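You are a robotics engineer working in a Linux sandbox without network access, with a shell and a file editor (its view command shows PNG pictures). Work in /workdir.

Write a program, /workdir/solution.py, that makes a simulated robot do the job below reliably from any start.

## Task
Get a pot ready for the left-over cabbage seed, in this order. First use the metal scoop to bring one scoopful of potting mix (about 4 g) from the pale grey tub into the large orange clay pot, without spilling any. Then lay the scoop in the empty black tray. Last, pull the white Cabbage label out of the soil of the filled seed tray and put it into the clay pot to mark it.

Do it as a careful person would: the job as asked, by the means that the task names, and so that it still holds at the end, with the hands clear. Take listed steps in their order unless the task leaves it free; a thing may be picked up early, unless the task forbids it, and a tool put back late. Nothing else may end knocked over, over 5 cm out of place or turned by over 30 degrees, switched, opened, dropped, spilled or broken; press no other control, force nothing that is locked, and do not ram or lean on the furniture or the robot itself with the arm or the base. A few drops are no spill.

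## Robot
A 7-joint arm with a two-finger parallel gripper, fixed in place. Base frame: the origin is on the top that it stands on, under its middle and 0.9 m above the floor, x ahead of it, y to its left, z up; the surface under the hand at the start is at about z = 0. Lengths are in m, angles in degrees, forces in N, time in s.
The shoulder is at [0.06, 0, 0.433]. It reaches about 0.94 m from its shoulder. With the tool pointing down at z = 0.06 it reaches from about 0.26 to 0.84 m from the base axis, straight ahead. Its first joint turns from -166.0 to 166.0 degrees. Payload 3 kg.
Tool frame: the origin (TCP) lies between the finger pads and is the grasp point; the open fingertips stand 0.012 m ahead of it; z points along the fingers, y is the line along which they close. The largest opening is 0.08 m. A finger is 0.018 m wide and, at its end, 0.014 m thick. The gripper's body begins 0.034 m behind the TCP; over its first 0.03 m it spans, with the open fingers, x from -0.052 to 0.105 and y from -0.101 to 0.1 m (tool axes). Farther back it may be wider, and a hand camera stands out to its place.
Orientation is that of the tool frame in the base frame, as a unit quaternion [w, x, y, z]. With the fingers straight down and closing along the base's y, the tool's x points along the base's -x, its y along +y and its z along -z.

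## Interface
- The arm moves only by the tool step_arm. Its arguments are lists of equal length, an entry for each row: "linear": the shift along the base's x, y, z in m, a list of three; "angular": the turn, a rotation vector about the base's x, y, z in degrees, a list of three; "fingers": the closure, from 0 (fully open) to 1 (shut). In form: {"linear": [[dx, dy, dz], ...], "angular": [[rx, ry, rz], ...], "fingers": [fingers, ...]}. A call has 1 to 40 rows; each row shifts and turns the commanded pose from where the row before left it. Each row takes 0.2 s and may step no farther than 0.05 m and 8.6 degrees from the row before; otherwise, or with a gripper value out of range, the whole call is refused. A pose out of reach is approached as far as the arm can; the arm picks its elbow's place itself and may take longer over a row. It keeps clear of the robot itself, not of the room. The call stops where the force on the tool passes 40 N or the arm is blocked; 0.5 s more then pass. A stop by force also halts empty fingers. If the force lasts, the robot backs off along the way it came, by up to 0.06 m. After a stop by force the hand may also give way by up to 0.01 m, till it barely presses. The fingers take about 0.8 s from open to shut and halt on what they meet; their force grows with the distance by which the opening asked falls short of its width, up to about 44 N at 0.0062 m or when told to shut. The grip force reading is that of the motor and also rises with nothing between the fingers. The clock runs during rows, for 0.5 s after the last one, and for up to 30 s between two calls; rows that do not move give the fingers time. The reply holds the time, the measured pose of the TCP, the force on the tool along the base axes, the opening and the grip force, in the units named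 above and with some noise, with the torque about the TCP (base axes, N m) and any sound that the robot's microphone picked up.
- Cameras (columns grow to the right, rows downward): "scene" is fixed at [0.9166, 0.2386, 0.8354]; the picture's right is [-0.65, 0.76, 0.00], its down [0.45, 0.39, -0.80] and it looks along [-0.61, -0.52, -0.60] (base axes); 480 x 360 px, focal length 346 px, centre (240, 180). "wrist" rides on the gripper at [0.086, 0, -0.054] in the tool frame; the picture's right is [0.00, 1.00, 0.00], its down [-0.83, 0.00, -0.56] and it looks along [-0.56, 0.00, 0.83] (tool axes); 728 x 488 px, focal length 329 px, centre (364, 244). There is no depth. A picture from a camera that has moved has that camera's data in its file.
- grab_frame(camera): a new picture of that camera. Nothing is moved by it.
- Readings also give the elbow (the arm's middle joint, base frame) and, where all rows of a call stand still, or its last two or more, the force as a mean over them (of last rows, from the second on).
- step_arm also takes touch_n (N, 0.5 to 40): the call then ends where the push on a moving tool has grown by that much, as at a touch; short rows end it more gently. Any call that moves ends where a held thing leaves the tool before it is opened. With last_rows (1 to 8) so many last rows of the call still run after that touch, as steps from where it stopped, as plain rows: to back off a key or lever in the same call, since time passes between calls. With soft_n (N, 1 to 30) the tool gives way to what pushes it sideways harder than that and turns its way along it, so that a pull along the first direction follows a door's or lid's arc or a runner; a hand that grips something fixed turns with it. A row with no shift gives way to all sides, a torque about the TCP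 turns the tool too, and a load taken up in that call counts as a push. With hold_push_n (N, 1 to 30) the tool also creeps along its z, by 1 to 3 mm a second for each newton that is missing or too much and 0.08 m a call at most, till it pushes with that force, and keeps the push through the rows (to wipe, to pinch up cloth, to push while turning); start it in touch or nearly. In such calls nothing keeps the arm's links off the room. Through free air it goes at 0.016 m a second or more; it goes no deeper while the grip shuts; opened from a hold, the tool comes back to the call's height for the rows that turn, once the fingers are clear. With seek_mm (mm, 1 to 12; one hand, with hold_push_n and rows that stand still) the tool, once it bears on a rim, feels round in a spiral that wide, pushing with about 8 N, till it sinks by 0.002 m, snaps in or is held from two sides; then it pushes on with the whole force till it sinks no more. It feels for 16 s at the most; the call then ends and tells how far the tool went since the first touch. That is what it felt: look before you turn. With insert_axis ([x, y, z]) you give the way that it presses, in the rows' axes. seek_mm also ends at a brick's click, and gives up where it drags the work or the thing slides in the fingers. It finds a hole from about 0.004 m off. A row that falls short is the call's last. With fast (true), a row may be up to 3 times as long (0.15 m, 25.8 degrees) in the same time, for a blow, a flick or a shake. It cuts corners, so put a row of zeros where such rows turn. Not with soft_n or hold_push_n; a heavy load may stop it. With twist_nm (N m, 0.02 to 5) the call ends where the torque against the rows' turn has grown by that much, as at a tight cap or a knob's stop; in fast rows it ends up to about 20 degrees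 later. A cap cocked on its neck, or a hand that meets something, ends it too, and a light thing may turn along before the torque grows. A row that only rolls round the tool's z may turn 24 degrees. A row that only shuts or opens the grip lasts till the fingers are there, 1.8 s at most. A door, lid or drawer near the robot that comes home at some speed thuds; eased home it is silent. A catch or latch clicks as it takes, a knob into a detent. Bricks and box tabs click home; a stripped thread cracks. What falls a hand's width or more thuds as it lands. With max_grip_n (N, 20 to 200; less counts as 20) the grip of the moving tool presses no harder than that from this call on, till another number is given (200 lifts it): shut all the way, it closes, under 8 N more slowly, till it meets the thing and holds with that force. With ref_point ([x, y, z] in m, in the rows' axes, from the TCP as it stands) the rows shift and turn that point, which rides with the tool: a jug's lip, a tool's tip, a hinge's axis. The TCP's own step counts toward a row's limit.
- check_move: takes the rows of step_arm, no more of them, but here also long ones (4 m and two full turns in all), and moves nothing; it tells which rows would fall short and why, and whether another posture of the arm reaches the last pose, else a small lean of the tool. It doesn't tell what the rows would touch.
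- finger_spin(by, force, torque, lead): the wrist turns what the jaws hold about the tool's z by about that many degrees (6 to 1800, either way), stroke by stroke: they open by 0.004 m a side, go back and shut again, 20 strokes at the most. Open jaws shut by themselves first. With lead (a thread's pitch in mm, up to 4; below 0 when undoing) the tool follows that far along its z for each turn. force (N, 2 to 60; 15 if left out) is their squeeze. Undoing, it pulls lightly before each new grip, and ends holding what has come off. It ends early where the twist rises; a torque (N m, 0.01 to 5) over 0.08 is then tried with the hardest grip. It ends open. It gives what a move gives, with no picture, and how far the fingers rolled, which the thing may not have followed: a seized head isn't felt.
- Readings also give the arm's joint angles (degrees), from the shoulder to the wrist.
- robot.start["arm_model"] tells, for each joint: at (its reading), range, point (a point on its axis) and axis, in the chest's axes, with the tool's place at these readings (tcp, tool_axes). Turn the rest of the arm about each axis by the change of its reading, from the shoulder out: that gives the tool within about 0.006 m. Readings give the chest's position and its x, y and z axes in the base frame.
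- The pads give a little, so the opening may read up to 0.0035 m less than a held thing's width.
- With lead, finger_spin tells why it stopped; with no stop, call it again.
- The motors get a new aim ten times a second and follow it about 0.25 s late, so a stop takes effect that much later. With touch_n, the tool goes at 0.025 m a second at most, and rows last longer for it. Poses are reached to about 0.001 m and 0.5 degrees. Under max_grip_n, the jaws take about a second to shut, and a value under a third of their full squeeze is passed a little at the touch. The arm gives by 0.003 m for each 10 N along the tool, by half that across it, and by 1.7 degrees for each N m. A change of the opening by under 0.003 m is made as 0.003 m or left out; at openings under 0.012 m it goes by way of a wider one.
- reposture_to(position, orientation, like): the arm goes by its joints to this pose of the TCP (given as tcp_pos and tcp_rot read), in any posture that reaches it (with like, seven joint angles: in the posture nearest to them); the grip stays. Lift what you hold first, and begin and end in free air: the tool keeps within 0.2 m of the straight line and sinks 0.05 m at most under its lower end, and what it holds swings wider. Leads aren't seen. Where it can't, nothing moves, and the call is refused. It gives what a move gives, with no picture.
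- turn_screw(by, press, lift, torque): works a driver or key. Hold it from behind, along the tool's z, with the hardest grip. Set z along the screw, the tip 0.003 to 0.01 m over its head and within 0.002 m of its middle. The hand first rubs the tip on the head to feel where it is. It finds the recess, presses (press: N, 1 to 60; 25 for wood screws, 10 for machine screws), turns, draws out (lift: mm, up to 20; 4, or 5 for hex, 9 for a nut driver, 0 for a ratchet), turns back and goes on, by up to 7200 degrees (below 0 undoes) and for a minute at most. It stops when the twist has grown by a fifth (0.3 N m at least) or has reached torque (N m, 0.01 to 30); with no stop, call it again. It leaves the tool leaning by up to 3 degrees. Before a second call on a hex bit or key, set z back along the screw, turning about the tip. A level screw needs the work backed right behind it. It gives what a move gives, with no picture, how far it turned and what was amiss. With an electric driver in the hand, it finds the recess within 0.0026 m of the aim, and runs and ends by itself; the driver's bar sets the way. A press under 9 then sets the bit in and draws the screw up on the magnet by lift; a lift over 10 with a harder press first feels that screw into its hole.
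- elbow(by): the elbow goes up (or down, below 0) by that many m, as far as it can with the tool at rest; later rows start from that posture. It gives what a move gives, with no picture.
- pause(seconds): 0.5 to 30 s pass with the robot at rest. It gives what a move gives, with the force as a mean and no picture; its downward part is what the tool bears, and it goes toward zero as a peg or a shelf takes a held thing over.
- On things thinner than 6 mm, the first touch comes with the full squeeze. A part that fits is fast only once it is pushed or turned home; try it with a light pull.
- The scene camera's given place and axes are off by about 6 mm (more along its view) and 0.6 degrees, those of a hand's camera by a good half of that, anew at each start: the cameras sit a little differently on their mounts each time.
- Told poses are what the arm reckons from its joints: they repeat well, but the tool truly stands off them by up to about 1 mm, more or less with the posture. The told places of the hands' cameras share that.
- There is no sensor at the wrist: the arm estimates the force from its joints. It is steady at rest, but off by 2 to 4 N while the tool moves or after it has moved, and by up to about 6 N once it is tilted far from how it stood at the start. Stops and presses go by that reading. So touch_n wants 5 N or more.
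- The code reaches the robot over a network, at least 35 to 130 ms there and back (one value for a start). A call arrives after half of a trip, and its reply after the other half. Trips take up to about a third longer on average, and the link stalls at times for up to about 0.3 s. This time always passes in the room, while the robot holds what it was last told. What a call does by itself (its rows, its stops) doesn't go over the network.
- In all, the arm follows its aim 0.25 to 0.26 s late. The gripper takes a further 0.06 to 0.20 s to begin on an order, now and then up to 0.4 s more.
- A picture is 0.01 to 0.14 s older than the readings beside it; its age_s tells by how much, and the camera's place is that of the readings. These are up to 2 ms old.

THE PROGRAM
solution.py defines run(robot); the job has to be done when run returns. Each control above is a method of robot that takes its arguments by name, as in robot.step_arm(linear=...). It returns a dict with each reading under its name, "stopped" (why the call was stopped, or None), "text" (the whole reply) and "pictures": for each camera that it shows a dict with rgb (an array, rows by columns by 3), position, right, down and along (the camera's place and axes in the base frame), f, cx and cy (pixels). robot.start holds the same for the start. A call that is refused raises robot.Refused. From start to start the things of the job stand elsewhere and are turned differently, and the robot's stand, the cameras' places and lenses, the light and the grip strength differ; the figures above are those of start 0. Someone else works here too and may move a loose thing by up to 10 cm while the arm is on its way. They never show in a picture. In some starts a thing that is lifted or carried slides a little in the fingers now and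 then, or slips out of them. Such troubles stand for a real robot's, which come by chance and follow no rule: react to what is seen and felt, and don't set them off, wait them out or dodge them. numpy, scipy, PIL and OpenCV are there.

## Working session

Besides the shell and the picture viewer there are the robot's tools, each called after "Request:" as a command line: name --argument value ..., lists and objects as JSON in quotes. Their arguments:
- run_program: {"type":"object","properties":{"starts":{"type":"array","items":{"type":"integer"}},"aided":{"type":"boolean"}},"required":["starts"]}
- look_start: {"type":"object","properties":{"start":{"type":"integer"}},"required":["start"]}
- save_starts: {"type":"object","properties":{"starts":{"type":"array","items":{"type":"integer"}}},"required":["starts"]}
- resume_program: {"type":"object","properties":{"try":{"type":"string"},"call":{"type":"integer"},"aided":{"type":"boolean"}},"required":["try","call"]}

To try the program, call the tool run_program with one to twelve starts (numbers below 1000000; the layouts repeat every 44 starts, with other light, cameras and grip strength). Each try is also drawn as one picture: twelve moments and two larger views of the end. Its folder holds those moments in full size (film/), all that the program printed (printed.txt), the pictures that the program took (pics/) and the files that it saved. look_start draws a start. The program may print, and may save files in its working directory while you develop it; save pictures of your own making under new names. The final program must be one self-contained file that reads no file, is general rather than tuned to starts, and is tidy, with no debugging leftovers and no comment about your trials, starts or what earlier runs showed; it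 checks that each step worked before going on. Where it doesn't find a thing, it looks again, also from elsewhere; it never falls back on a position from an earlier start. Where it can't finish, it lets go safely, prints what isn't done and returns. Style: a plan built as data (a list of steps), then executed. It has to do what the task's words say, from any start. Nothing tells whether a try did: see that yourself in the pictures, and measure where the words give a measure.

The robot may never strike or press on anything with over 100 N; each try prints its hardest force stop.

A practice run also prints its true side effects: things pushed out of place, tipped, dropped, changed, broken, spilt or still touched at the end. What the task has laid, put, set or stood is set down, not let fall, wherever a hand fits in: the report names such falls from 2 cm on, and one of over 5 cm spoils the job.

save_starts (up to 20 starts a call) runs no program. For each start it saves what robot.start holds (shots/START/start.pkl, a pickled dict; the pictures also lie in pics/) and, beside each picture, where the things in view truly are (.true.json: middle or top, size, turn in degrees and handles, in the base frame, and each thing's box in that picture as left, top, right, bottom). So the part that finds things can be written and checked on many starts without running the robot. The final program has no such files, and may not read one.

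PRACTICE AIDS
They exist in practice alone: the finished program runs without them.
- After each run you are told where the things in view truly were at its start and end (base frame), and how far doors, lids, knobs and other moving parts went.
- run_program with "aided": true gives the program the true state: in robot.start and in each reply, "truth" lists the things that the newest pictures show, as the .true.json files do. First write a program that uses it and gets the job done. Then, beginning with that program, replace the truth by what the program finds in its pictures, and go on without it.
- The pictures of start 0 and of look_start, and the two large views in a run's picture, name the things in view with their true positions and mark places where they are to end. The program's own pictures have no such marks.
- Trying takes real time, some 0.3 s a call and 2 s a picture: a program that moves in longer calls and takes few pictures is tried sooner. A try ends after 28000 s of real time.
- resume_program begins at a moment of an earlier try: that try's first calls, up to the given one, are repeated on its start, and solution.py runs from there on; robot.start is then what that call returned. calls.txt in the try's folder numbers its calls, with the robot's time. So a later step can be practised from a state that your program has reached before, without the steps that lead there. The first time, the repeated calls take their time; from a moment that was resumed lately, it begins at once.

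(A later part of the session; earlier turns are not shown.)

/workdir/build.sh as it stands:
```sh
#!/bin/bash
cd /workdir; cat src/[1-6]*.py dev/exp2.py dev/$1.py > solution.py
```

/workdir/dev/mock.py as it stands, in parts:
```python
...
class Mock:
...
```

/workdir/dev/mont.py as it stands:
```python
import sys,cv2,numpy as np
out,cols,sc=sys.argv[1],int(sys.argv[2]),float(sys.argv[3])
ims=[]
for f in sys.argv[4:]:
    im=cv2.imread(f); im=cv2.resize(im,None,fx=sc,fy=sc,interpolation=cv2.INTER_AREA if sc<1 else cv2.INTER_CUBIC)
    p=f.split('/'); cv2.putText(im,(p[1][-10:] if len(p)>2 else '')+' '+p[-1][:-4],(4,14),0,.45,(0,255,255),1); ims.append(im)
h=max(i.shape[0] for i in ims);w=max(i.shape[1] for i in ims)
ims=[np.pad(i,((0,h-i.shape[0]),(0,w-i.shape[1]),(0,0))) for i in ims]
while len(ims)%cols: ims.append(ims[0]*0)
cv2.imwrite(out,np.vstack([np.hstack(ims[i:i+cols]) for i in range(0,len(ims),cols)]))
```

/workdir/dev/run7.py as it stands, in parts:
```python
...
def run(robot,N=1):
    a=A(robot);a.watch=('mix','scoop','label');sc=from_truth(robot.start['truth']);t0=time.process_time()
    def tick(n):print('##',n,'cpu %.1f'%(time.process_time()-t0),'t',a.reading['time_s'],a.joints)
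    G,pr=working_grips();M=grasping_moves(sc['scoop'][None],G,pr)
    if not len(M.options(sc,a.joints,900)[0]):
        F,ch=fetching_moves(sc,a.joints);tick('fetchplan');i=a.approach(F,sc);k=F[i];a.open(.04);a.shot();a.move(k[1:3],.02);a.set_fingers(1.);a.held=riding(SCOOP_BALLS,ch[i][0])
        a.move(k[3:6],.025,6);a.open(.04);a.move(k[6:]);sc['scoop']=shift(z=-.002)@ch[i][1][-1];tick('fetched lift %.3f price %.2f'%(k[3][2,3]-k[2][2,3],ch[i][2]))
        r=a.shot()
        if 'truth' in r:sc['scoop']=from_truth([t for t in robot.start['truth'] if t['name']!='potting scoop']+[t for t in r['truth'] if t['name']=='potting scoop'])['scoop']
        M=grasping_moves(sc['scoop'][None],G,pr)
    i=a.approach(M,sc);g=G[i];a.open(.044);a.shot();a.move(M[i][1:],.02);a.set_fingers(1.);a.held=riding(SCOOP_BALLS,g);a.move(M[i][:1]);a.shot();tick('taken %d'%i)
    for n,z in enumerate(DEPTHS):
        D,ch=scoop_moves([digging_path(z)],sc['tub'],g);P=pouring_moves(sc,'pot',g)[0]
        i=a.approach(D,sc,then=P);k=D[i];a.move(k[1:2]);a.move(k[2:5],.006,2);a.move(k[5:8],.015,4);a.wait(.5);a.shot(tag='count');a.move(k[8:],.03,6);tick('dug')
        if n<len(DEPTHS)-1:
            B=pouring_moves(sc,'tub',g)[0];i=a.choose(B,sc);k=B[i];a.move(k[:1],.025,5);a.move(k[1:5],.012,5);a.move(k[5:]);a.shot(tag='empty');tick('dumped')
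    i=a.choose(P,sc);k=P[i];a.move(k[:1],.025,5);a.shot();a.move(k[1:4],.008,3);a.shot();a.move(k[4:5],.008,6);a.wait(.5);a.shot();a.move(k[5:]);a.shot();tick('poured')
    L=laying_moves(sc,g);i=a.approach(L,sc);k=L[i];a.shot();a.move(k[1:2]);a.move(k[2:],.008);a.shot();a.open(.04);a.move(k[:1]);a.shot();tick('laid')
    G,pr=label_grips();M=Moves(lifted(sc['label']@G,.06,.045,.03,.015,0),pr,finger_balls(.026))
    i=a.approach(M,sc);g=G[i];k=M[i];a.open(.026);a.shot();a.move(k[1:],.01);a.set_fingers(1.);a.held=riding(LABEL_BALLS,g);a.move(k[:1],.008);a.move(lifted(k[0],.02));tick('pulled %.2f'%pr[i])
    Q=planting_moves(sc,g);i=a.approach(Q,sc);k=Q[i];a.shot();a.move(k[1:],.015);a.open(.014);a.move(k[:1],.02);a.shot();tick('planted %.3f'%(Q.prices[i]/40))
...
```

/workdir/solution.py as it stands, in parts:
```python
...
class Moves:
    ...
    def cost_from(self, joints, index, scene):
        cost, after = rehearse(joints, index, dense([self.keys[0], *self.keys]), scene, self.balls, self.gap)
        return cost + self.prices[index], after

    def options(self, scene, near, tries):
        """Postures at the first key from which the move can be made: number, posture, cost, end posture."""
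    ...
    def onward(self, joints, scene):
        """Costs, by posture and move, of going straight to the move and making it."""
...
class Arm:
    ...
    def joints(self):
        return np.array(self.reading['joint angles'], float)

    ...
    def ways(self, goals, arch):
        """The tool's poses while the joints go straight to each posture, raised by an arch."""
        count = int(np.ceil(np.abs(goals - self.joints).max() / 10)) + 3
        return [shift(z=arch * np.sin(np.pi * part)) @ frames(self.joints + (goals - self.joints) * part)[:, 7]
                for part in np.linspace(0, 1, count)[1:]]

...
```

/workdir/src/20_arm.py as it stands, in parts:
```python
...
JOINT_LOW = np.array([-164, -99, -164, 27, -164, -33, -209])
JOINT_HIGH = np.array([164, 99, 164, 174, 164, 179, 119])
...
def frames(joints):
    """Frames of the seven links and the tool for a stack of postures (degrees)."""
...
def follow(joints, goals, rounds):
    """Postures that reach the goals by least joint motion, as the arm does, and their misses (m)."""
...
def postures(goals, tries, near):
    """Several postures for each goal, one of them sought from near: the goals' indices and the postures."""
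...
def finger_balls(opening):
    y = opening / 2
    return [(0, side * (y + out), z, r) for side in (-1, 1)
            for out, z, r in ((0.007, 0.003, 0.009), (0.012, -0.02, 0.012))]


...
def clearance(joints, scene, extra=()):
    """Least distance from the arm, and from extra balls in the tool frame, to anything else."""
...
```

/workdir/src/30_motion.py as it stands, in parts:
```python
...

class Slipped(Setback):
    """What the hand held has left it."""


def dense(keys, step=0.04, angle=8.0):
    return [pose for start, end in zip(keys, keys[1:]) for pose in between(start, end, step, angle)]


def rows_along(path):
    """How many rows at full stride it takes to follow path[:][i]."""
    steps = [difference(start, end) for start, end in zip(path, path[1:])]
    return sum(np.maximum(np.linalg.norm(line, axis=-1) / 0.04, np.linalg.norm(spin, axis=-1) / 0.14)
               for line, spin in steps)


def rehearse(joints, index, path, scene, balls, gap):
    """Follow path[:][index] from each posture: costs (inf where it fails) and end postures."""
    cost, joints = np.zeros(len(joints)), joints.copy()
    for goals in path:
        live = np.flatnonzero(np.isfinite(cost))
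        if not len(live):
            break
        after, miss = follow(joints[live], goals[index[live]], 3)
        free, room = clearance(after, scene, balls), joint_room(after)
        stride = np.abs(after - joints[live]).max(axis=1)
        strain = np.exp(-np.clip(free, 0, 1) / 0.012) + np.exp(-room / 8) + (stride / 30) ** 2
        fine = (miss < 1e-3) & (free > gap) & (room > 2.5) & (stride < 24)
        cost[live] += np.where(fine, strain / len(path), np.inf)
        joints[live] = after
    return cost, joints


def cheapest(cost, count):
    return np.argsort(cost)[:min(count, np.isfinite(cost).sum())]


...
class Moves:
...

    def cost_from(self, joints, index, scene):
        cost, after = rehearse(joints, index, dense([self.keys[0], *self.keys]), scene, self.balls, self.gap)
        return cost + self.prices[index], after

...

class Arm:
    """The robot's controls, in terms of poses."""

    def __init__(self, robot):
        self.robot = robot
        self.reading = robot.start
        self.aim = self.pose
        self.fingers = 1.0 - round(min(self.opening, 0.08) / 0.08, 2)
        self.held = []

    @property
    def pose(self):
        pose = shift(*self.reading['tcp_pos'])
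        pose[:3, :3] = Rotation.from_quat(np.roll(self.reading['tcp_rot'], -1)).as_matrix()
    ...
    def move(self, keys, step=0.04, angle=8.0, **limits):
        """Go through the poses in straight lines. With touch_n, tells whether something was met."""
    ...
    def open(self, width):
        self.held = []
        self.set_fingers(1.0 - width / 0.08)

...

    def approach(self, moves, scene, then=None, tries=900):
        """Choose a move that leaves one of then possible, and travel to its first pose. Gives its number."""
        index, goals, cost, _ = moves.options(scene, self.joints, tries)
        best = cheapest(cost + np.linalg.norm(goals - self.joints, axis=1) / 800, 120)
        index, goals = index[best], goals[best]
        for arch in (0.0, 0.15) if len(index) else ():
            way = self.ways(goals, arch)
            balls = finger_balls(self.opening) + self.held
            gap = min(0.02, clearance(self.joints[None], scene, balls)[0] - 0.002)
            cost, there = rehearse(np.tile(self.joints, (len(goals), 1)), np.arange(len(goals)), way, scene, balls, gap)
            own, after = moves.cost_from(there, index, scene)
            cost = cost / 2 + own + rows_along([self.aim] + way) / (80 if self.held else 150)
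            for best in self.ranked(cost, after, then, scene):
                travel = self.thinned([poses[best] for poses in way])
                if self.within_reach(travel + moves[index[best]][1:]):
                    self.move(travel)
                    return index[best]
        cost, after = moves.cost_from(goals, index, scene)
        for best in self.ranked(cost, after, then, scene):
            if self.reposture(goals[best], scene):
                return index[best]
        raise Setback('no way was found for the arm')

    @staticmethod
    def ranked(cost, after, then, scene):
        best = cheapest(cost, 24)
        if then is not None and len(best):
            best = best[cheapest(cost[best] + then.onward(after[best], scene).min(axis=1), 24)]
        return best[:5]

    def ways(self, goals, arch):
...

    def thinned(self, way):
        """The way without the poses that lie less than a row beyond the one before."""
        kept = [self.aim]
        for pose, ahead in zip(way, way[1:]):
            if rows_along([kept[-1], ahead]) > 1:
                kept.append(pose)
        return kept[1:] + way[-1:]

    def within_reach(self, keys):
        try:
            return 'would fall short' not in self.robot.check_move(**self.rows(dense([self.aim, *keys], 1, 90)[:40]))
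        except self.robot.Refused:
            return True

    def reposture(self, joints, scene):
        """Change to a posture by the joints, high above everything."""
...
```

```bash
cd /workdir && cat > dev/mockall.py <<'E'
import sys,io,contextlib,runpy,traceback,os
os.environ['OMP_NUM_THREADS']=os.environ['OPENBLAS_NUM_THREADS']='1'
from multiprocessing import Pool
from mock import *
def one(s):
    g=runpy.run_path('/workdir/solution.py');o=io.StringIO();err=''
    with contextlib.redirect_stdout(o):
        try:g['run'](Mock(s,g))
        except Exception as e:err='FAIL %r line %s'%(e,[f.lineno for f in traceback.extract_tb(e.__traceback__)][1:])
    L=o.getvalue().splitlines()
    return '%d '%s+'; '.join(l[3:].split(' cpu')[0] if l[:2]=='##' else l for l in L if l[:2]=='##' or l[:3] in('REP','MOC'))+' '+[l for l in L if l[:2]=='##'][-1].split('cpu')[1].split('[')[0]+err if any(l[:2]=='##' for l in L) else '%d '%s+err
with Pool(2) as p:
    for r in p.imap(one,[int(a) for a in sys.argv[1:]] or range(32)):print(r,flush=True)
E
python dev/mockall.py
```

```text
0 taken 0; dug; dumped; dug; dumped; dug; poured; laid; pulled 0.96; planted 0.100  7.2 t 136.2 
1 fetchplan; fetched lift 0.015 price 1.69; taken 0; dug; dumped; dug; dumped; dug; poured; laid; pulled 1.35; planted 0.100  8.5 t 150.1 
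2 taken 2; dug; dumped; dug; dumped; REPOSTURE; dug; poured; laid; REPOSTURE; pulled 0.96; planted 0.100  8.9 t 126.6 
3 taken 4; dug; dumped; dug; dumped; dug; poured; laid; pulled 0.96; planted 0.100  6.1 t 133.7 
4 fetchplan; fetched lift 0.015 price 0.71; taken 0; REPOSTURE; dug; dumped; dug; dumped; dug; poured; REPOSTURE; laid; pulled 0.80; planted 0.108  9.4 t 154.6 
5 fetchplan; fetched lift 0.015 price 0.62; taken 0; REPOSTURE; dug; dumped; REPOSTURE; dug; dumped; dug; poured; laid; pulled 1.35; planted 0.100  11.8 t 151.6 
6 fetchplan; fetched lift 0.015 price 0.51; taken 0; dug; dumped; REPOSTURE; dug; dumped; dug; poured; laid; pulled 1.35; planted 0.100  10.4 t 147.3 
7 FAIL Setback('there is no way to move the scoop into reach') line [650, 598]
8 fetchplan; fetched lift 0.015 price 1.69; taken 0; dug; dumped; dug; dumped; dug; poured; laid; pulled 0.96; planted 0.084  8.1 t 155.6 
9 fetchplan  0.6 t 0.0 FAIL Setback('no way was found for the arm') line [650, 427]
10 fetchplan; fetched lift 0.015 price 0.56; taken 0; dug; dumped; dug; dumped; dug; poured; laid; pulled 0.26; planted 0.076  7.0 t 137.7 
11 taken 0; dug; dumped; REPOSTURE; dug; dumped; dug; poured; laid; pulled 1.35; planted 0.092  6.9 t 132.5 
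12 taken 15; REPOSTURE; dug; dumped; dug; dumped; REPOSTURE; dug; poured; laid  7.2 t 107.8 FAIL Setback('no way was found for the arm') line [664, 427]
13 taken 10; dug; dumped; dug; dumped; dug; poured; laid; pulled 0.41; planted 0.100  5.9 t 130.8 
14 fetchplan; fetched lift 0.015 price 1.65; taken 0; dug; dumped; REPOSTURE; dug; dumped; dug; poured; laid; pulled 0.59; planted 0.108  7.4 t 140.9 
15 fetchplan; fetched lift 0.015 price 0.74; taken 0; dug; dumped; dug; dumped; dug; poured; laid; pulled 0.96; planted 0.100  7.7 t 143.0 
16 taken 0; dug; dumped; dug; dumped; dug; poured; laid; pulled 0.80; planted 0.092  5.2 t 138.5 
17 taken 5; dug; dumped; dug; dumped; dug; poured; laid; pulled 0.31; planted 0.076  6.6 t 138.9 
18 taken 0; dug; dumped; dug; dumped; dug; poured; laid; pulled 0.36; planted 0.116  5.6 t 123.5 
19 taken 6; dug; dumped; dug; dumped; dug; poured; laid; pulled 2.43; planted 0.100  5.3 t 135.6 
20 fetchplan; fetched lift 0.015 price 0.71; taken 0; dug; dumped; dug; dumped; dug; poured; laid; pulled 0.96; planted 0.100  6.8 t 146.5 
21 FAIL Setback('there is no way to move the scoop into reach') line [650, 598]
22 taken 0; dug; dumped; dug; dumped; dug; poured; laid; pulled 0.36; planted 0.100  5.3 t 124.9 
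23 fetchplan; fetched lift 0.015 price 0.61; taken 0; dug; dumped; REPOSTURE; dug; dumped; dug; poured; laid; pulled 0.96; planted 0.116  7.8 t 144.0 
24 fetchplan; fetched lift 0.015 price 1.65; taken 0; dug; dumped; dug; dumped; dug; poured; laid; pulled 1.35; planted 0.092  4.8 t 148.3 
25 fetchplan; fetched lift 0.015 price 0.54; taken 0; dug; dumped; dug; dumped; REPOSTURE; dug; poured; laid; pulled 1.19; planted 0.116  8.0 t 138.0 
26 fetchplan; fetched lift 0.015 price 0.50; taken 0; dug; dumped; REPOSTURE; dug; dumped; dug; poured; laid; pulled 0.41; planted 0.116  7.3 t 134.3 
27 taken 0; dug; dumped; dug; dumped; dug; poured; laid; pulled 0.96; planted 0.084  5.0 t 135.9 
28 fetchplan; fetched lift 0.015 price 0.58; taken 0; dug; dumped; dug; dumped; dug; poured; laid; pulled 0.31; planted 0.100  6.5 t 136.0 
29 fetchplan; fetched lift 0.015 price 0.74; taken 0; dug; dumped; dug; dumped; REPOSTURE; dug; poured; laid; pulled 0.96; planted 0.100  8.4 t 152.6 
30 FAIL Setback('no way was found for the arm') line [655, 427]
31 fetchplan; fetched lift 0.015 price 0.83; taken 0; dug; dumped; dug; dumped; REPOSTURE; dug; poured; laid; pulled 1.35; planted 0.100  8.2 t 145.3 
```

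```bash
cd /workdir && cat > dev/t3.py <<'E'
import sys,runpy,io,contextlib
from mock import *
np.set_printoptions(suppress=True,linewidth=200,precision=2)
g=runpy.run_path('/workdir/solution.py');G=g['run'].__globals__
Arm=G['Arm'];old=Arm.approach
def ap(self,moves,scene,then=None,tries=900):
    G_=G;index,goals,cost,after=moves.options(scene,self.joints,tries)
    n=len(index);best=G['cheapest'](cost+np.linalg.norm(goals-self.joints,axis=1)/800,120);index,goals=index[best],goals[best]
    msg='options %d'%n
    if n:
        way=self.ways(goals,0);balls=G['finger_balls'](self.opening)+self.held;gap=min(.02,G['clearance'](self.joints[None],scene,balls)[0]-.002)
        c,there=G['rehearse'](np.tile(self.joints,(len(goals),1)),np.arange(len(goals)),way,scene,balls,gap);own,aft=moves.cost_from(there,index,scene)
        ok=np.isfinite(c+own);msg+=' way ok %d task ok %d'%(np.isfinite(c).sum(),ok.sum())
        if then is not None: msg+=' then ok %d; goals then ok %d'%(np.isfinite(then.onward(aft[ok],scene).min(1)).sum() if ok.any() else 0,np.isfinite(then.onward(after[best],scene).min(1)).sum())
        msg+=' from %s nearest %s'%(self.joints.round(),goals[np.argmin(np.linalg.norm(goals-self.joints,axis=1))].round())
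    print(msg,file=sys.stderr);return old(self,moves,scene,then,tries)
Arm.approach=ap
for s in sys.argv[1:]:
    print('start',s,file=sys.stderr)
    with contextlib.redirect_stdout(io.StringIO()):
        try:g['run'](Mock(int(s),G))
        except Exception as e:print(e,file=sys.stderr)
E
python dev/t3.py 4 5 30 9 2
```

```text
start 4
options 150 way ok 117 task ok 115 from [-20. -27.  -0. 145.  -0.  63. -21.] nearest [ 10.  18.  28. 152. -11.  45. -13.]
options 206 way ok 105 task ok 105 from [ 44.  22.  11. 146.  49.  11. -26.] nearest [  60.   21.    5.  153. -127.   54.  -34.]
options 300 way ok 52 task ok 52 then ok 6; goals then ok 86 from [ 113.   31.  -42.  152. -138.   40.    1.] nearest [ 73.   9. -33. 125.   4.  48. -68.]
options 302 way ok 3 task ok 3 then ok 3; goals then ok 78 from [  53.   30.  -57.  125.   86.   99. -119.] nearest [105.  18. -66. 125.  19.  50. -79.]
options 304 way ok 8 task ok 7 then ok 7; goals then ok 78 from [  62.   39.  -68.  125.   92.  109. -119.] nearest [105.  18. -66. 125.  19.  50. -79.]
options 278 way ok 0 task ok 0 from [ 65.  75. -75.  90. 150.  65. -70.] nearest [ 46.  74. -60.  88.  35. 108. -51.]
options 60 way ok 56 task ok 56 from [  2.  49.  -2.  91.  -5.  97. -19.] nearest [ 32.  75.  32.  50.   2.  32. -58.]
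options 78 way ok 50 task ok 48 from [35. 72. 23. 52. 54. 35. 80.] nearest [11. 65. 16. 54. 59. 37. 84.]
start 5
options 150 way ok 117 task ok 109 from [ 61. -25.   1. 141.   1.  64.  62.] nearest [ 35.  20.  10. 144.  21.  44.  38.]
options 275 way ok 2 task ok 2 from [ 73.  25. -27. 143.  72.  24. -41.] nearest [  76.   22.  -22.  153. -137.   43.  -12.]
options 307 way ok 64 task ok 64 then ok 5; goals then ok 78 from [  92.   27.  -34.  153. -138.   44.   -4.] nearest [ 57.   9. -28. 125.   3.  48. -68.]
options 312 way ok 0 task ok 0 then ok 0; goals then ok 67 from [  23.   21.  -34.  125.   79.   89. -118.] nearest [ 46.   1. -15. 135.  -3.  45. -93.]
options 311 way ok 120 task ok 120 then ok 120; goals then ok 86 from [  33.   39.   18.   92.  -48.  115. -180.] nearest [  23.   -3.    7.  139.   -2.   43. -109.]
options 120 way ok 20 task ok 20 from [ 82.  78. -75.  94.   9.  10.  46.] nearest [ 25.  68. -42.  73.  19. 107. -41.]
options 42 way ok 0 task ok 0 from [ 20.  65. -35.  73.  14. 106. -38.] nearest [ 40.  72.   6.  47.  38.  40. -75.]
options 221 way ok 47 task ok 47 from [ 46.  70. -12.  51.  88.  49.  74.] nearest [ 31.  59. -26.  66.  80.  49.  86.]
start 30
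options 20 way ok 0 task ok 0 from [ 22. -15.   2. 137.   1.  59.  23.] nearest [  9.  15.  13. 171. 155.  57. -21.]
no way was found for the arm
start 9
options 0
no way was found for the arm
start 2
options 370 way ok 120 task ok 120 from [ 64. -13.   2. 141.   0.  52.  65.] nearest [ 17.  33.   1. 128.  42.  71.  28.]
options 207 way ok 30 task ok 30 then ok 30; goals then ok 109 from [ 32.  32. -16. 131.  54.  74.  11.] nearest [ 47.  27. -42. 104.  21.  64.  77.]
options 206 way ok 0 task ok 0 then ok 0; goals then ok 99 from [  -2.   25.   -5.  114.   78.   73. -101.] nearest [  27.    8.   -0.  126.    0.   39. -103.]
options 204 way ok 114 task ok 104 then ok 54; goals then ok 99 from [  43.   40.    1.   87.  -49.  103. -186.] nearest [  17.    5.    8.  130.    2.   38. -121.]
options 149 way ok 33 task ok 22 from [  -8.   56.   58.   93. -127.   83.   97.] nearest [-43.  85.  69.  67. -55. 126.  25.]
options 23 way ok 0 task ok 0 from [-41.  82.  64.  68. -50. 123.  24.] nearest [ 18.  84.  54.  49.  -8.  36. 108.]
options 352 way ok 10 task ok 10 from [ 50.  72. -22.  49.  95.  56.  74.] nearest [ 36.  58. -36.  71.  88.  56.  80.]
```

```bash
cd /workdir && python - <<'E'
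s=open('src/30_motion.py').read()
a=s.index('    def approach(');b=s.index('    def thinned(')
s=s[:a]+'''    def approach(self, moves, scene, then=None, tries=900):
        """Choose a move that leaves one of then possible, and travel to its first pose. Gives its number."""
        index, goals, cost, after = moves.options(scene, self.joints, tries)
        cost = cost + np.linalg.norm(goals - self.joints, axis=1) / 800
        best = ranked(cost, after, then, scene, 80)
        if not len(best):
            raise Unreachable('it is out of reach')
        index, goals = index[best], goals[best]
        for sway in (0, 25, 40, 40, 55, 55):
            some = np.arange(len(goals)) if not sway else np.arange(160) % min(len(goals), 40)
            way = steered(self.joints, goals[some], self.chance.normal(0, sway, (len(some), 7)))
            balls = finger_balls(self.opening) + self.held
            gap = min(0.02, clearance(self.joints[None], scene, balls)[0] - 0.002)
            cost, there = rehearse(np.tile(self.joints, (len(some), 1)), np.arange(len(some)), way, scene, balls, gap)
            own, after = moves.cost_from(there, index[some], scene)
            cost = cost + own + rows_along([self.aim] + way) / (80 if self.held else 150)
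            for best in ranked(cost, after, then, scene, 16)[:4]:
                travel, number = self.thinned([poses[best] for poses in way]), index[some[best]]
                if self.within_reach(travel + moves[number][1:]):
                    self.move(travel)
                    if self.within_reach(moves[number]) and np.isfinite(
                            moves.cost_from(self.joints[None], np.array([number]), scene, 0.003)[0][0]):
                        return number
                    break
        for number, joints in zip(index[:6], goals):
            if self.reposture(joints, scene):
                return number
        raise Unreachable('no way there was found for the arm')

'''+s[b:]
s=s.replace('''class Slipped(''','''class Unreachable(Setback):
    """The arm cannot make a move."""


class Slipped(''')
s=s.replace('''    def cost_from(self, joints, index, scene):
        cost, after = rehearse(joints, index, dense([self.keys[0], *self.keys]), scene, self.balls, self.gap)
''','''    def cost_from(self, joints, index, scene, lenience=0.0):
        path = dense([self.keys[0], *self.keys])
        cost, after = rehearse(joints, index, path, scene, self.balls, max(self.gap - lenience, 0.001))
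''')
s=s.replace('''class Arm:''','''def ranked(cost, after, then, scene, count):
    """The cheapest of some plans, with the cost of going on from their end postures."""
    best = cheapest(cost, count)
    if then is None or not len(best):
        return best
    return best[cheapest(cost[best] + then.onward(after[best], scene).min(axis=1), count)]


def steered(start, goals, detours):
    """Tool poses that lead the arm from a posture toward each goal posture, by way of a detour."""
    middles = np.clip((start + goals) / 2 + detours, JOINT_LOW + 10, JOINT_HIGH - 10)
    joints, way = np.tile(start, (len(goals), 1)), []
    for target in (middles, goals):
        for left in range(int(np.abs(target - joints).max() / 10) + 2, 0, -1):
            way.append(frames(joints + (target - joints) / left)[:, 7])
            joints = follow(joints, way[-1], 2)[0]
    return way


class Arm:''')
s=s.replace('''        self.held = []

    @property
    def pose''','''        self.held = []
        self.chance = np.random.default_rng(1)

    @property
    def pose''')
s=s.replace('''        strain = np.exp(-np.clip(free, 0, 1) / 0.012) + np.exp(-room / 8) + (stride / 30) ** 2
''','''        twist = (after[:, 2] / 150) ** 2 + (after[:, 4] / 200) ** 2 + np.exp(-np.abs(after[:, 1]) / 6) / 3
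        strain = np.exp(-np.clip(free, 0, 1) / 0.012) + np.exp(-room / 8) + (stride / 30) ** 2 + twist
''')
open('src/30_motion.py','w').write(s)
s=open('dev/run7.py').read()
s=s.replace("if not len(M.options(sc,a.joints,900)[0]):","if not (M.options(sc,a.joints,900)[2]<1.0).any():")
open('dev/run7.py','w').write(s)
E
./build.sh run7; python dev/mockall.py
```

```text
0 taken 0; dug; dumped; dug; dumped; dug; poured; laid; pulled 0.96; planted 0.108  10.3 t 129.9 
1 fetchplan; fetched lift 0.015 price 1.83; taken 0; dug; dumped; dug; dumped; dug; poured; laid; pulled 1.46; planted 0.100  11.6 t 149.2 
2 taken 2; dug; dumped; dug; dumped; dug; poured; laid; pulled 0.96; planted 0.100  10.5 t 134.7 
3 taken 4; dug; dumped; dug; dumped; dug; poured; laid; pulled 0.96; planted 0.100  10.4 t 133.6 
4 fetchplan; fetched lift 0.015 price 1.04; taken 0; dug; dumped; dug; dumped; dug; poured; laid; pulled 0.80; planted 0.116  10.9 t 153.2 
5 fetchplan; fetched lift 0.015 price 1.09; taken 0; dug; dumped; dug; dumped; dug; poured; laid; pulled 0.96; planted 0.100  11.7 t 145.7 
6 fetchplan; fetched lift 0.015 price 0.58; taken 0; dug; dumped; dug; dumped; dug; poured; laid; pulled 0.96; planted 0.100  11.7 t 139.7 
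7 FAIL Setback('there is no way to move the scoop into reach') line [669, 617]
8 fetchplan; fetched lift 0.015 price 1.98; taken 0; dug; dumped; dug; dumped; dug; poured; laid; pulled 1.01; planted 0.108  11.9 t 146.4 
9 fetchplan  0.5 t 0.0 FAIL Unreachable('it is out of reach') line [669, 438]
10 fetchplan; fetched lift 0.015 price 0.63; taken 0; dug; dumped; dug; dumped; dug; poured; laid; pulled 0.26; planted 0.076  12.1 t 140.3 
11 taken 0; dug; dumped; dug; dumped; dug; poured; laid; pulled 1.30; planted 0.084  11.3 t 139.1 
12 taken 15; dug; dumped; dug; dumped; dug; poured; laid  10.1 t 106.5 FAIL Unreachable('it is out of reach') line [683, 438]
13 taken 10; dug; dumped; dug; dumped; dug; poured; laid; pulled 0.36; planted 0.084  11.7 t 124.3 
14 fetchplan; fetched lift 0.015 price 1.81; taken 0; dug; dumped; dug; dumped; dug; poured; laid; pulled 0.59; planted 0.108  12.0 t 141.0 
15 fetchplan; fetched lift 0.015 price 0.97; taken 0; dug; dumped; dug; dumped; dug; poured; laid; pulled 0.96; planted 0.100  12.3 t 153.7 
16 taken 2; dug; dumped; dug; dumped; dug; poured; laid; pulled 0.80; planted 0.084  12.0 t 138.6 
17 taken 5; dug; dumped; dug; dumped; dug; poured; laid; pulled 0.31; planted 0.076  11.2 t 131.4 
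18 taken 0; dug; dumped; dug; dumped; dug; poured; laid; pulled 0.36; planted 0.108  10.5 t 128.5 
19 taken 6; dug; dumped; dug; dumped; dug; poured; laid; pulled 2.43; planted 0.100  10.5 t 139.3 
20 fetchplan; fetched lift 0.015 price 0.74; taken 0; dug; dumped; dug; dumped; dug; poured; laid; pulled 0.96; planted 0.076  12.6 t 143.0 
21 FAIL Setback('there is no way to move the scoop into reach') line [669, 617]
22 taken 0; dug; dumped; dug; dumped; dug; poured; laid; pulled 0.36; planted 0.100  10.2 t 125.7 
23 fetchplan; fetched lift 0.015 price 0.73; taken 0; dug; dumped; dug; dumped; dug; poured; laid; pulled 0.96; planted 0.116  12.9 t 142.5 
24 fetchplan; fetched lift 0.015 price 1.82; taken 0; dug; dumped; dug; dumped; dug; poured; laid; pulled 1.30; planted 0.108  12.3 t 147.8 
25 fetchplan; fetched lift 0.015 price 0.69; taken 0; dug; dumped; dug; dumped; dug; poured; laid; pulled 1.30; planted 0.100  11.9 t 143.5 
26 fetchplan; fetched lift 0.015 price 0.58; taken 0; dug; dumped; dug; dumped; dug; poured; laid; pulled 0.41; planted 0.116  11.4 t 133.8 
27 taken 0; dug; dumped; dug; dumped; dug; poured; laid; pulled 0.96; planted 0.076  12.9 t 134.4 
28 fetchplan; fetched lift 0.015 price 0.63; taken 0; dug; dumped; dug; dumped; dug; poured; laid; pulled 0.31; planted 0.100  11.8 t 143.1 
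29 fetchplan; fetched lift 0.015 price 1.17; taken 0; dug; dumped; dug; dumped; dug; poured; laid; pulled 0.96; planted 0.100  11.8 t 159.0 
30 fetchplan; fetched lift 0.015 price 0.84; taken 0; dug; dumped; dug; dumped; dug; poured; laid; pulled 1.46; planted 0.100  12.0 t 145.0 
31 fetchplan; fetched lift 0.015 price 1.04; taken 0; dug; dumped; dug; dumped; dug; poured; laid; pulled 1.30; planted 0.100  12.9 t 144.3 
```

Request:
run_program --starts '[27,0,4,1]' --aided true

```text
start 27: the program ran to its end; ended at 157 s after 84 calls; force stops 0; side effects: none; picture: runs/015_start27/film.png
truly, at the start (base frame, m): potting scoop middle [0.308, 0.034, 0.021], turned -103.0 degrees; potting mix tub middle [0.37, -0.4, 0.056], turned -90.0 degrees; clay plant pot middle [0.381, -0.599, 0.07], turned 25.0 degrees; spare flat middle [0.09, -0.45, 0.029], turned -90.0 degrees; cabbage label middle [0.785, -0.512, 0.09], turned -81.0 degrees
truly, at the end (base frame, m): potting scoop middle [0.054, -0.408, 0.025], turned -74.0 degrees; potting mix tub middle [0.37, -0.4, 0.056], turned -90.0 degrees; clay plant pot middle [0.381, -0.599, 0.07], turned 25.0 degrees; spare flat middle [0.09, -0.45, 0.029], turned -90.0 degrees; cabbage label middle [0.377, -0.601, 0.034], turned 149.0 degrees; green plant pot middle [0.2, -0.8, 0.044], turned -90.0 degrees; watering wand middle [0.362, -0.989, 0.058], turned -90.0 degrees
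[0.054, -0.409, 0.025] -75.0 1 [0.003, 0.046]
      potting mix tub [0.37, -0.4, 0.056] -90.0 0 [0.0, 0.112]
      cabbage label [0.785, -0.512, 0.09] -81.0 89 [0.04, 0.14]
t 128.5 [0.0741, -0.4785, 0.0283] [-69.0, 69.4, -22.1, 79.5, 15.1, 93.0, -27.7] F [-3.6, 0.7, 4.3] w 0.0403  
t 129.7 [0.0734, -0.4785, 0.1464] [-65.6, 53.8, -25.5, 89.8, 11.7, 98.4, -28.5] F [-3.1, 1.1, 3.6] w 0.0403  
SHOT 
      potting scoop [0.054, -0.408, 0.025] -74.0 0 [0.004, 0.045]
      potting mix tub [0.37, -0.4, 0.056] -90.0 0 [0.0, 0.112]
      cabbage label [0.785, -0.512, 0.09] -81.0 89 [0.04, 0.14]
## laid cpu 11.8 t 129.7 [-65.6  53.8 -25.5  89.8  11.7  98.4 -28.5]
t 138.6 [0.7692, -0.5152, 0.1906] [-43.9, 73.5, 8.5, 48.7, 71.2, 36.3, 76.7] F [-0.8, 1.1, -1.7] w 0.0403  
t 139.6 [0.7692, -0.5151, 0.1916] [-43.9, 73.2, 8.6, 49.1, 71.4, 35.9, 76.0] F [-0.4, 1.6, -1.6] w 0.0263  
SHOT 
      potting scoop [0.054, -0.408, 0.025] -74.0 0 [0.004, 0.045]
      potting mix tub [0.37, -0.4, 0.056] -90.0 0 [0.0, 0.112]
      cabbage label [0.785, -0.512, 0.09] -81.0 89 [0.04, 0.14]
t 141.9 [0.7691, -0.5148, 0.1309] [-42.8, 85.8, 8.2, 35.1, 69.4, 37.0, 77.9] F [0.7, 1.8, -1.6] w 0.0263  
t 143.0 [0.7688, -0.514, 0.1308] [-43.0, 85.5, 8.4, 35.6, 69.6, 37.2, 77.7] F [1.3, 4.2, -1.3] w 0.0011  
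t 145.3 [0.7688, -0.5156, 0.1901] [-42.5, 73.3, 5.4, 48.7, 74.5, 37.3, 75.9] F [-0.1, 1.5, -2.7] w 0.0007  
t 146.2 [0.7689, -0.515, 0.211] [-42.6, 70.0, 5.4, 51.7, 74.4, 37.3, 76.2] F [1.2, 1.2, -1.8] w 0.0007  
## pulled 0.96 cpu 12.3 t 146.2 [-42.6  70.    5.4  51.7  74.4  37.3  76.2]
t 152.3 [0.3659, -0.5942, 0.2276] [-52.6, 54.9, -10.8, 62.8, -3.6, 90.2, -28.1] F [-3.2, -0.2, 2.5] w 0.0007  
SHOT 
      potting scoop [0.054, -0.408, 0.025] -74.0 0 [0.004, 0.045]
      potting mix tub [0.37, -0.4, 0.056] -90.0 0 [0.0, 0.112]
      cabbage label [0.372, -0.596, 0.183] 151.0 92 [0.134, 0.233]
t 154.6 [0.3668, -0.595, 0.1188] [-53.2, 65.6, -10.3, 59.8, -2.7, 82.3, -26.4] F [-1.4, 0.5, 6.0] w 0.0007  
t 155.6 [0.3667, -0.595, 0.1185] [-53.1, 65.5, -10.4, 60.0, -2.8, 82.0, -26.3] F [-1.1, 0.5, 5.7] w 0.0141  
t 157.4 [0.3651, -0.5941, 0.2263] [-52.3, 54.8, -11.3, 63.3, -3.3, 89.8, -28.1] F [-2.4, -0.2, 1.9] w 0.0141  
SHOT 
      potting scoop [0.054, -0.408, 0.025] -74.0 0 [0.004, 0.045]
      potting mix tub [0.37, -0.4, 0.056] -90.0 0 [0.0, 0.112]
      cabbage label [0.377, -0.601, 0.034] 149.0 91 [0.001, 0.068]
## planted 0.076 cpu 13.3 t 157.4 [-52.3  54.8 -11.3  63.3  -3.3  89.8 -28.1]

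start 0: the program crashed; ended at 16 s after 11 calls; force stops 0; side effects: none; picture: runs/015_start0/film.png
truly, at the start (base frame, m): potting scoop middle [0.328, 0.006, 0.021], turned 102.0 degrees; potting mix tub middle [0.397, -0.303, 0.056], turned -98.0 degrees; clay plant pot middle [0.376, -0.776, 0.07], turned 163.0 degrees; spare flat middle [0.09, -0.45, 0.029], turned -90.0 degrees; cabbage label middle [0.785, -0.512, 0.09], turned -81.0 degrees
truly, at the end (base frame, m): potting scoop middle [0.322, -0.001, 0.021], turned 99.0 degrees; potting mix tub middle [0.397, -0.303, 0.056], turned -98.0 degrees; clay plant pot middle [0.376, -0.776, 0.07], turned 163.0 degrees; spare flat middle [0.09, -0.45, 0.029], turned -90.0 degrees; cabbage label middle [0.785, -0.512, 0.09], turned -81.0 degrees
t 7.2 [0.3121, 0.0759, 0.136] [11.9, 24.9, 26.5, 152.0, -59.7, 69.9, -12.2] F [1.6, -1.1, -0.6] w 0.08  
t 8.4 [0.3121, 0.0758, 0.1359] [11.9, 24.9, 26.4, 152.0, -59.8, 69.9, -12.2] F [1.8, -0.9, -0.9] w 0.0441  
SHOT 
      potting scoop [0.328, 0.006, 0.021] 102.0 0 [0.0, 0.041]
      potting mix tub [0.397, -0.303, 0.056] -98.0 0 [0.0, 0.112]
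      cabbage label [0.785, -0.512, 0.09] -81.0 89 [0.04, 0.14]
t 10.2 [0.3117, 0.0752, 0.0251] [15.9, 47.9, 18.9, 139.9, -70.8, 68.7, -1.0] F [2.0, 0.0, -0.6] w 0.0441  
t 11.2 [0.312, 0.075, 0.0252] [15.8, 47.8, 18.9, 140.0, -70.9, 68.6, -1.0] F [1.7, 0.0, -0.6] w 0.0215  
t 12.4 [0.3121, 0.0749, 0.1357] [11.4, 24.9, 26.7, 152.1, -60.0, 69.8, -12.1] F [2.8, 0.9, -3.2] w 0.0215  
SHOT 
      potting scoop [0.33, 0.005, 0.13] 104.0 4 [0.106, 0.154]
      potting mix tub [0.397, -0.303, 0.056] -98.0 0 [0.0, 0.112]
      cabbage label [0.785, -0.512, 0.09] -81.0 89 [0.04, 0.14]
## taken 0 cpu 0.5 t 12.4 [ 11.4  24.9  26.7 152.1 -60.   69.8 -12.1]
t 16.4 [0.3341, 0.0585, 0.1473] [4.8, 21.0, 25.1, 150.5, -52.4, 66.1, -18.8] F [-0.4, 1.7, -1.9] w 0.0 stopped in row 3: the held thing left the tool; the commanded pose is now the measured one 
Traceback (most recent call last):
  File "solution.py", line 677, in run
    i=a.approach(D,sc,then=P);k=D[i];a.move(k[1:2]);a.move(k[2:5],.006,2);a.move(k[5:8],.015,4);a.wait(.5);a.shot(tag='count');a.move(k[8:],.03,6);tick('dug')
  File "solution.py", line 451, in approach
    self.move(travel)
    ~~~~~~~~~^^^^^^^^
  File "solution.py", line 405, in move
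    stopped = self.note(self.robot.step_arm(**rows, **limits))
  File "solution.py", line 651, in note
    print('t',l['time_s'],l['tcp_pos'],l['joint angles'],'F',l['ft_force'],'w',l['gripper_width'],l['stopped'] or '',l.get('sound',''));return Arm.note(s,l)
                                                                                                                                               ~~~~~~~~^^^^^
  File "solution.py", line 392, in note
    raise Slipped('it slipped out of the fingers')
<run_path>.Slipped: it slipped out of the fingers

start 4: the program ran to its end; ended at 177 s after 94 calls; force stops 0; side effects: none; picture: runs/015_start4/film.png
truly, at the start (base frame, m): potting scoop middle [0.317, 0.277, 0.021], turned -120.0 degrees; potting mix tub middle [0.5, 0.27, 0.056], turned 0.0 degrees; clay plant pot middle [0.874, 0.356, 0.07], turned 125.0 degrees; spare flat middle [0.55, -0.01, 0.029], turned 0.0 degrees; cabbage label middle [0.612, 0.685, 0.09], turned 9.0 degrees
truly, at the end (base frame, m): potting scoop middle [0.504, -0.041, 0.025], turned 14.0 degrees; potting mix tub middle [0.501, 0.263, 0.056], turned 5.0 degrees; clay plant pot middle [0.874, 0.356, 0.07], turned 125.0 degrees; spare flat middle [0.55, -0.01, 0.029], turned 0.0 degrees; cabbage label middle [0.886, 0.36, 0.039], turned 19.0 degrees; green plant pot middle [0.9, 0.1, 0.044], turned 0.0 degrees; wand valve middle [1.056, 0.547, 0.054], turned to -0.0 degrees (shut 0.0, open 90.0); watering wand middle [1.089, 0.263, 0.058], turned 0.0 degrees
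truly, parts that move: wand valve turns from 0 (shut) to 90 (open) degrees: -0 at the start, -0 to -0 on the way, -0 at the end
SHOT 
      potting scoop [0.504, -0.041, 0.025] 14.0 1 [0.002, 0.048]
      potting mix tub [0.501, 0.263, 0.056] 5.0 0 [0.0, 0.112]
      cabbage label [0.612, 0.685, 0.09] 9.0 89 [0.04, 0.14]
t 152.6 [0.5752, -0.0246, 0.0318] [27.0, 83.6, -42.6, 64.0, 31.1, 105.0, -38.1] F [0.5, 0.1, -1.7] w 0.0404  
t 153.7 [0.5756, -0.025, 0.1487] [33.6, 69.6, -47.9, 77.2, 26.6, 107.9, -42.3] F [-0.4, 1.0, -1.0] w 0.0404  
SHOT 
      potting scoop [0.504, -0.041, 0.025] 14.0 0 [0.004, 0.045]
      potting mix tub [0.501, 0.263, 0.056] 5.0 0 [0.0, 0.112]
      cabbage label [0.612, 0.685, 0.09] 9.0 89 [0.04, 0.14]
## laid cpu 11.6 t 153.7 [ 33.6  69.6 -47.9  77.2  26.6 107.9 -42.3]
t 160.5 [0.6098, 0.6742, 0.1906] [54.6, 73.7, -18.8, 49.8, 96.3, 49.5, 73.4] F [-1.3, -0.3, 0.1] w 0.0404  
t 161.5 [0.6101, 0.674, 0.1907] [54.5, 73.7, -18.7, 49.8, 96.3, 49.5, 73.3] F [-1.6, -0.5, 0.1] w 0.0264  
SHOT 
      potting scoop [0.504, -0.041, 0.025] 14.0 0 [0.004, 0.045]
      potting mix tub [0.501, 0.263, 0.056] 5.0 0 [0.0, 0.112]
      cabbage label [0.612, 0.685, 0.09] 9.0 89 [0.04, 0.14]
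t 163.9 [0.6103, 0.6741, 0.131] [51.9, 85.5, -17.5, 36.4, 95.5, 48.0, 74.9] F [-0.4, 0.5, -0.1] w 0.0264  
t 164.9 [0.6112, 0.6736, 0.1309] [51.9, 85.6, -17.5, 36.2, 95.4, 47.9, 74.8] F [1.6, 0.3, -0.5] w 0.0008  
t 167.0 [0.6105, 0.6738, 0.1904] [53.4, 73.5, -16.5, 49.6, 94.3, 48.7, 73.3] F [-0.6, -0.1, -0.6] w 0.0008  
t 167.9 [0.6106, 0.6747, 0.2103] [55.4, 71.2, -20.0, 51.9, 96.4, 50.3, 74.1] F [-0.9, -1.1, 0.2] w 0.0008  
## pulled 0.80 cpu 12.0 t 167.9 [ 55.4  71.2 -20.   51.9  96.4  50.3  74.1]
t 171.6 [0.8552, 0.3562, 0.2643] [36.1, 67.9, -33.8, 53.4, 90.4, 53.7, 61.2] F [0.3, 0.4, -0.9] w 0.0008  
SHOT 
      potting scoop [0.504, -0.041, 0.025] 14.0 0 [0.004, 0.045]
      potting mix tub [0.501, 0.263, 0.056] 5.0 0 [0.0, 0.112]
      cabbage label [0.871, 0.357, 0.224] 143.0 111 [0.176, 0.273]
t 174.0 [0.8558, 0.3563, 0.1548] [31.0, 82.4, -28.9, 39.7, 91.3, 48.9, 59.6] F [1.3, 0.5, -0.9] w 0.0008  
t 175.0 [0.8557, 0.3565, 0.1547] [31.2, 82.2, -29.0, 40.1, 91.3, 48.5, 59.2] F [1.4, -0.2, -0.7] w 0.014  
t 176.7 [0.8552, 0.3569, 0.2643] [36.0, 67.5, -32.9, 53.8, 89.4, 52.8, 61.0] F [0.3, 0.9, -0.5] w 0.014  
SHOT 
      potting scoop [0.504, -0.041, 0.025] 14.0 0 [0.004, 0.045]
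      potting mix tub [0.501, 0.263, 0.056] 5.0 0 [0.0, 0.112]
      cabbage label [0.886, 0.36, 0.039] 19.0 38 [0.008, 0.071]
## planted 0.116 cpu 12.5 t 176.7 [ 36.   67.5 -32.9  53.8  89.4  52.8  61. ]

start 1: the program crashed; ended at 17 s after 11 calls; force stops 0; side effects: none; picture: runs/015_start1/film.png
truly, at the start (base frame, m): potting scoop middle [0.211, 0.186, 0.021], turned -139.0 degrees; potting mix tub middle [0.579, 0.231, 0.056], turned 104.0 degrees; clay plant pot middle [0.901, 0.241, 0.07], turned -89.0 degrees; spare flat middle [0.6, -0.06, 0.029], turned 0.0 degrees; cabbage label middle [0.662, 0.635, 0.09], turned 9.0 degrees; cabbage cell insert middle [0.435, 0.552, 0.043], turned 9.0 degrees; cabbage seed tray middle [0.435, 0.552, 0.029], turned 9.0 degrees
truly, at the end (base frame, m): potting scoop middle [0.207, 0.271, 0.022], turned 166.0 degrees; potting mix tub middle [0.579, 0.231, 0.056], turned 104.0 degrees; clay plant pot middle [0.901, 0.241, 0.07], turned -89.0 degrees; spare flat middle [0.6, -0.06, 0.029], turned 0.0 degrees; cabbage label middle [0.662, 0.635, 0.09], turned 9.0 degrees; cabbage cell insert middle [0.435, 0.552, 0.043], turned 9.0 degrees; cabbage seed tray middle [0.435, 0.552, 0.029], turned 9.0 degrees
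## fetchplan cpu 0.6 t 0.0 [ 6.940e+01 -2.200e+00  1.200e+00  1.256e+02  1.000e-01  5.660e+01
  7.060e+01]
t 5.3 [0.2817, 0.202, 0.1357] [42.7, 19.3, -5.6, 146.8, 18.6, 52.9, -26.8] F [-2.7, -1.8, 1.6] w 0.0799  
t 6.8 [0.2815, 0.2022, 0.1355] [42.7, 19.3, -5.6, 146.8, 18.6, 52.9, -26.7] F [-2.6, -1.8, 1.7] w 0.0401  
SHOT 
      potting scoop [0.211, 0.186, 0.021] -139.0 0 [0.0, 0.041]
      potting mix tub [0.579, 0.231, 0.056] 104.0 0 [0.0, 0.112]
      cabbage label [0.662, 0.635, 0.09] 9.0 89 [0.04, 0.14]
t 8.7 [0.2818, 0.2022, 0.0258] [41.3, 39.7, -2.7, 138.8, 24.2, 41.3, -32.3] F [-0.7, 0.6, 1.9] w 0.0401  
t 9.9 [0.2824, 0.2035, 0.0284] [40.8, 39.4, -2.5, 138.7, 24.4, 41.9, -32.8] F [1.2, 0.3, 10.3] w 0.0041  
t 13.1 [0.2616, 0.2355, 0.0305] [24.0, 38.3, 11.9, 145.6, 76.8, 31.8, -34.2] F [1.3, 1.3, 10.2] w 0.0037  
t 15.6 [0.2624, 0.2358, 0.0313] [23.5, 38.2, 12.0, 145.7, 77.2, 32.1, -35.0] F [2.7, 0.0, 2.3] w 0.0398  
t 16.8 [0.26, 0.2347, 0.1279] [24.8, 16.5, 11.8, 156.8, 67.2, 38.0, -18.7] F [0.5, 0.3, 2.1] w 0.0398  
## fetched lift 0.015 price 1.83 cpu 1.5 t 16.8 [ 24.8  16.5  11.8 156.8  67.2  38.  -18.7]
SHOT 
      potting scoop [0.207, 0.272, 0.022] 166.0 24 [-0.016, 0.06]
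      potting mix tub [0.579, 0.231, 0.056] 104.0 0 [0.0, 0.112]
      cabbage label [0.662, 0.635, 0.09] 9.0 89 [0.04, 0.14]
Traceback (most recent call last):
  File "solution.py", line 674, in run
    i=a.approach(M,sc);g=G[i];a.open(.044);a.shot();a.move(M[i][1:],.02);a.set_fingers(1.);a.held=riding(SCOOP_BALLS,g);a.move(M[i][:1]);a.shot();tick('taken %d'%i)
  File "solution.py", line 438, in approach
    raise Unreachable('it is out of reach')
<run_path>.Unreachable: it is out of reach
```

```bash
cd /workdir && for s in 27 4; do R=runs/015_start$s; grep -E '^SHOT|^##' $R/printed.txt | cut -c1-30 | tr '\n' ';'; ls $R/pics/*wrist.png | xargs -n1 basename | tr '\n' ' '; echo; done; python dev/mont.py pics/m.png 4 0.55 $(ls runs/015_start27/pics/*wrist.png | sed -n 2,17p); python dev/mont.py pics/m2.png 4 0.55 $(ls runs/015_start4/pics/*wrist.png | sed -n 4,19p)
```

```text
SHOT ;SHOT ;## taken 0 cpu 0.4 t 10.8 [-54;SHOT count;## dug cpu 3.9 t 32.1 [-16.   ;SHOT empty;## dumped cpu 4.0 t 43.0 [ -40;SHOT count;## dug cpu 7.5 t 65.6 [-15.7  ;SHOT empty;## dumped cpu 7.7 t 76.3 [ -40;SHOT count;## dug cpu 11.3 t 98.9 [-15.4 ;SHOT ;SHOT ;SHOT ;SHOT ;## poured cpu 11.4 t 113.7 [ -;SHOT ;SHOT ;SHOT ;## laid cpu 11.8 t 129.7 [-65.;SHOT ;## pulled 0.96 cpu 12.3 t 146.;SHOT ;SHOT ;## planted 0.076 cpu 13.3 t 15;000_wrist.png 006_wrist.png 011_wrist.png 022_wrist.png 029_wrist.png 040_wrist.png 047_wrist.png 058_wrist.png 062_wrist.png 065_wrist.png 068_wrist.png 071_wrist.png 077_wrist.png 080_wrist.png 084_wrist.png 090_wrist.png 099_wrist.png 104_wrist.png 
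## fetchplan cpu 0.7 t 0.0 [-2;SHOT ;## fetched lift 0.015 price 1.;SHOT ;SHOT ;SHOT ;## taken 0 cpu 1.9 t 32.8 [ 69;SHOT count;## dug cpu 4.4 t 52.4 [ 19.4  ;SHOT empty;## dumped cpu 4.5 t 69.4 [  45;SHOT count;## dug cpu 7.6 t 90.7 [ 76.8  ;SHOT empty;## dumped cpu 7.8 t 101.9 [  4;SHOT count;## dug cpu 11.0 t 123.4 [ 76.4;SHOT ;SHOT ;SHOT ;SHOT ;## poured cpu 11.2 t 140.8 [ 7;SHOT ;SHOT ;SHOT ;## laid cpu 11.6 t 153.7 [ 33.;SHOT ;## pulled 0.80 cpu 12.0 t 167.;SHOT ;SHOT ;## planted 0.116 cpu 12.5 t 17;000_wrist.png 006_wrist.png 013_wrist.png 019_wrist.png 024_wrist.png 035_wrist.png 043_wrist.png 054_wrist.png 061_wrist.png 071_wrist.png 075_wrist.png 078_wrist.png 081_wrist.png 084_wrist.png 088_wrist.png 092_wrist.png 095_wrist.png 101_wrist.png 110_wrist.png 114_wrist.png 
```

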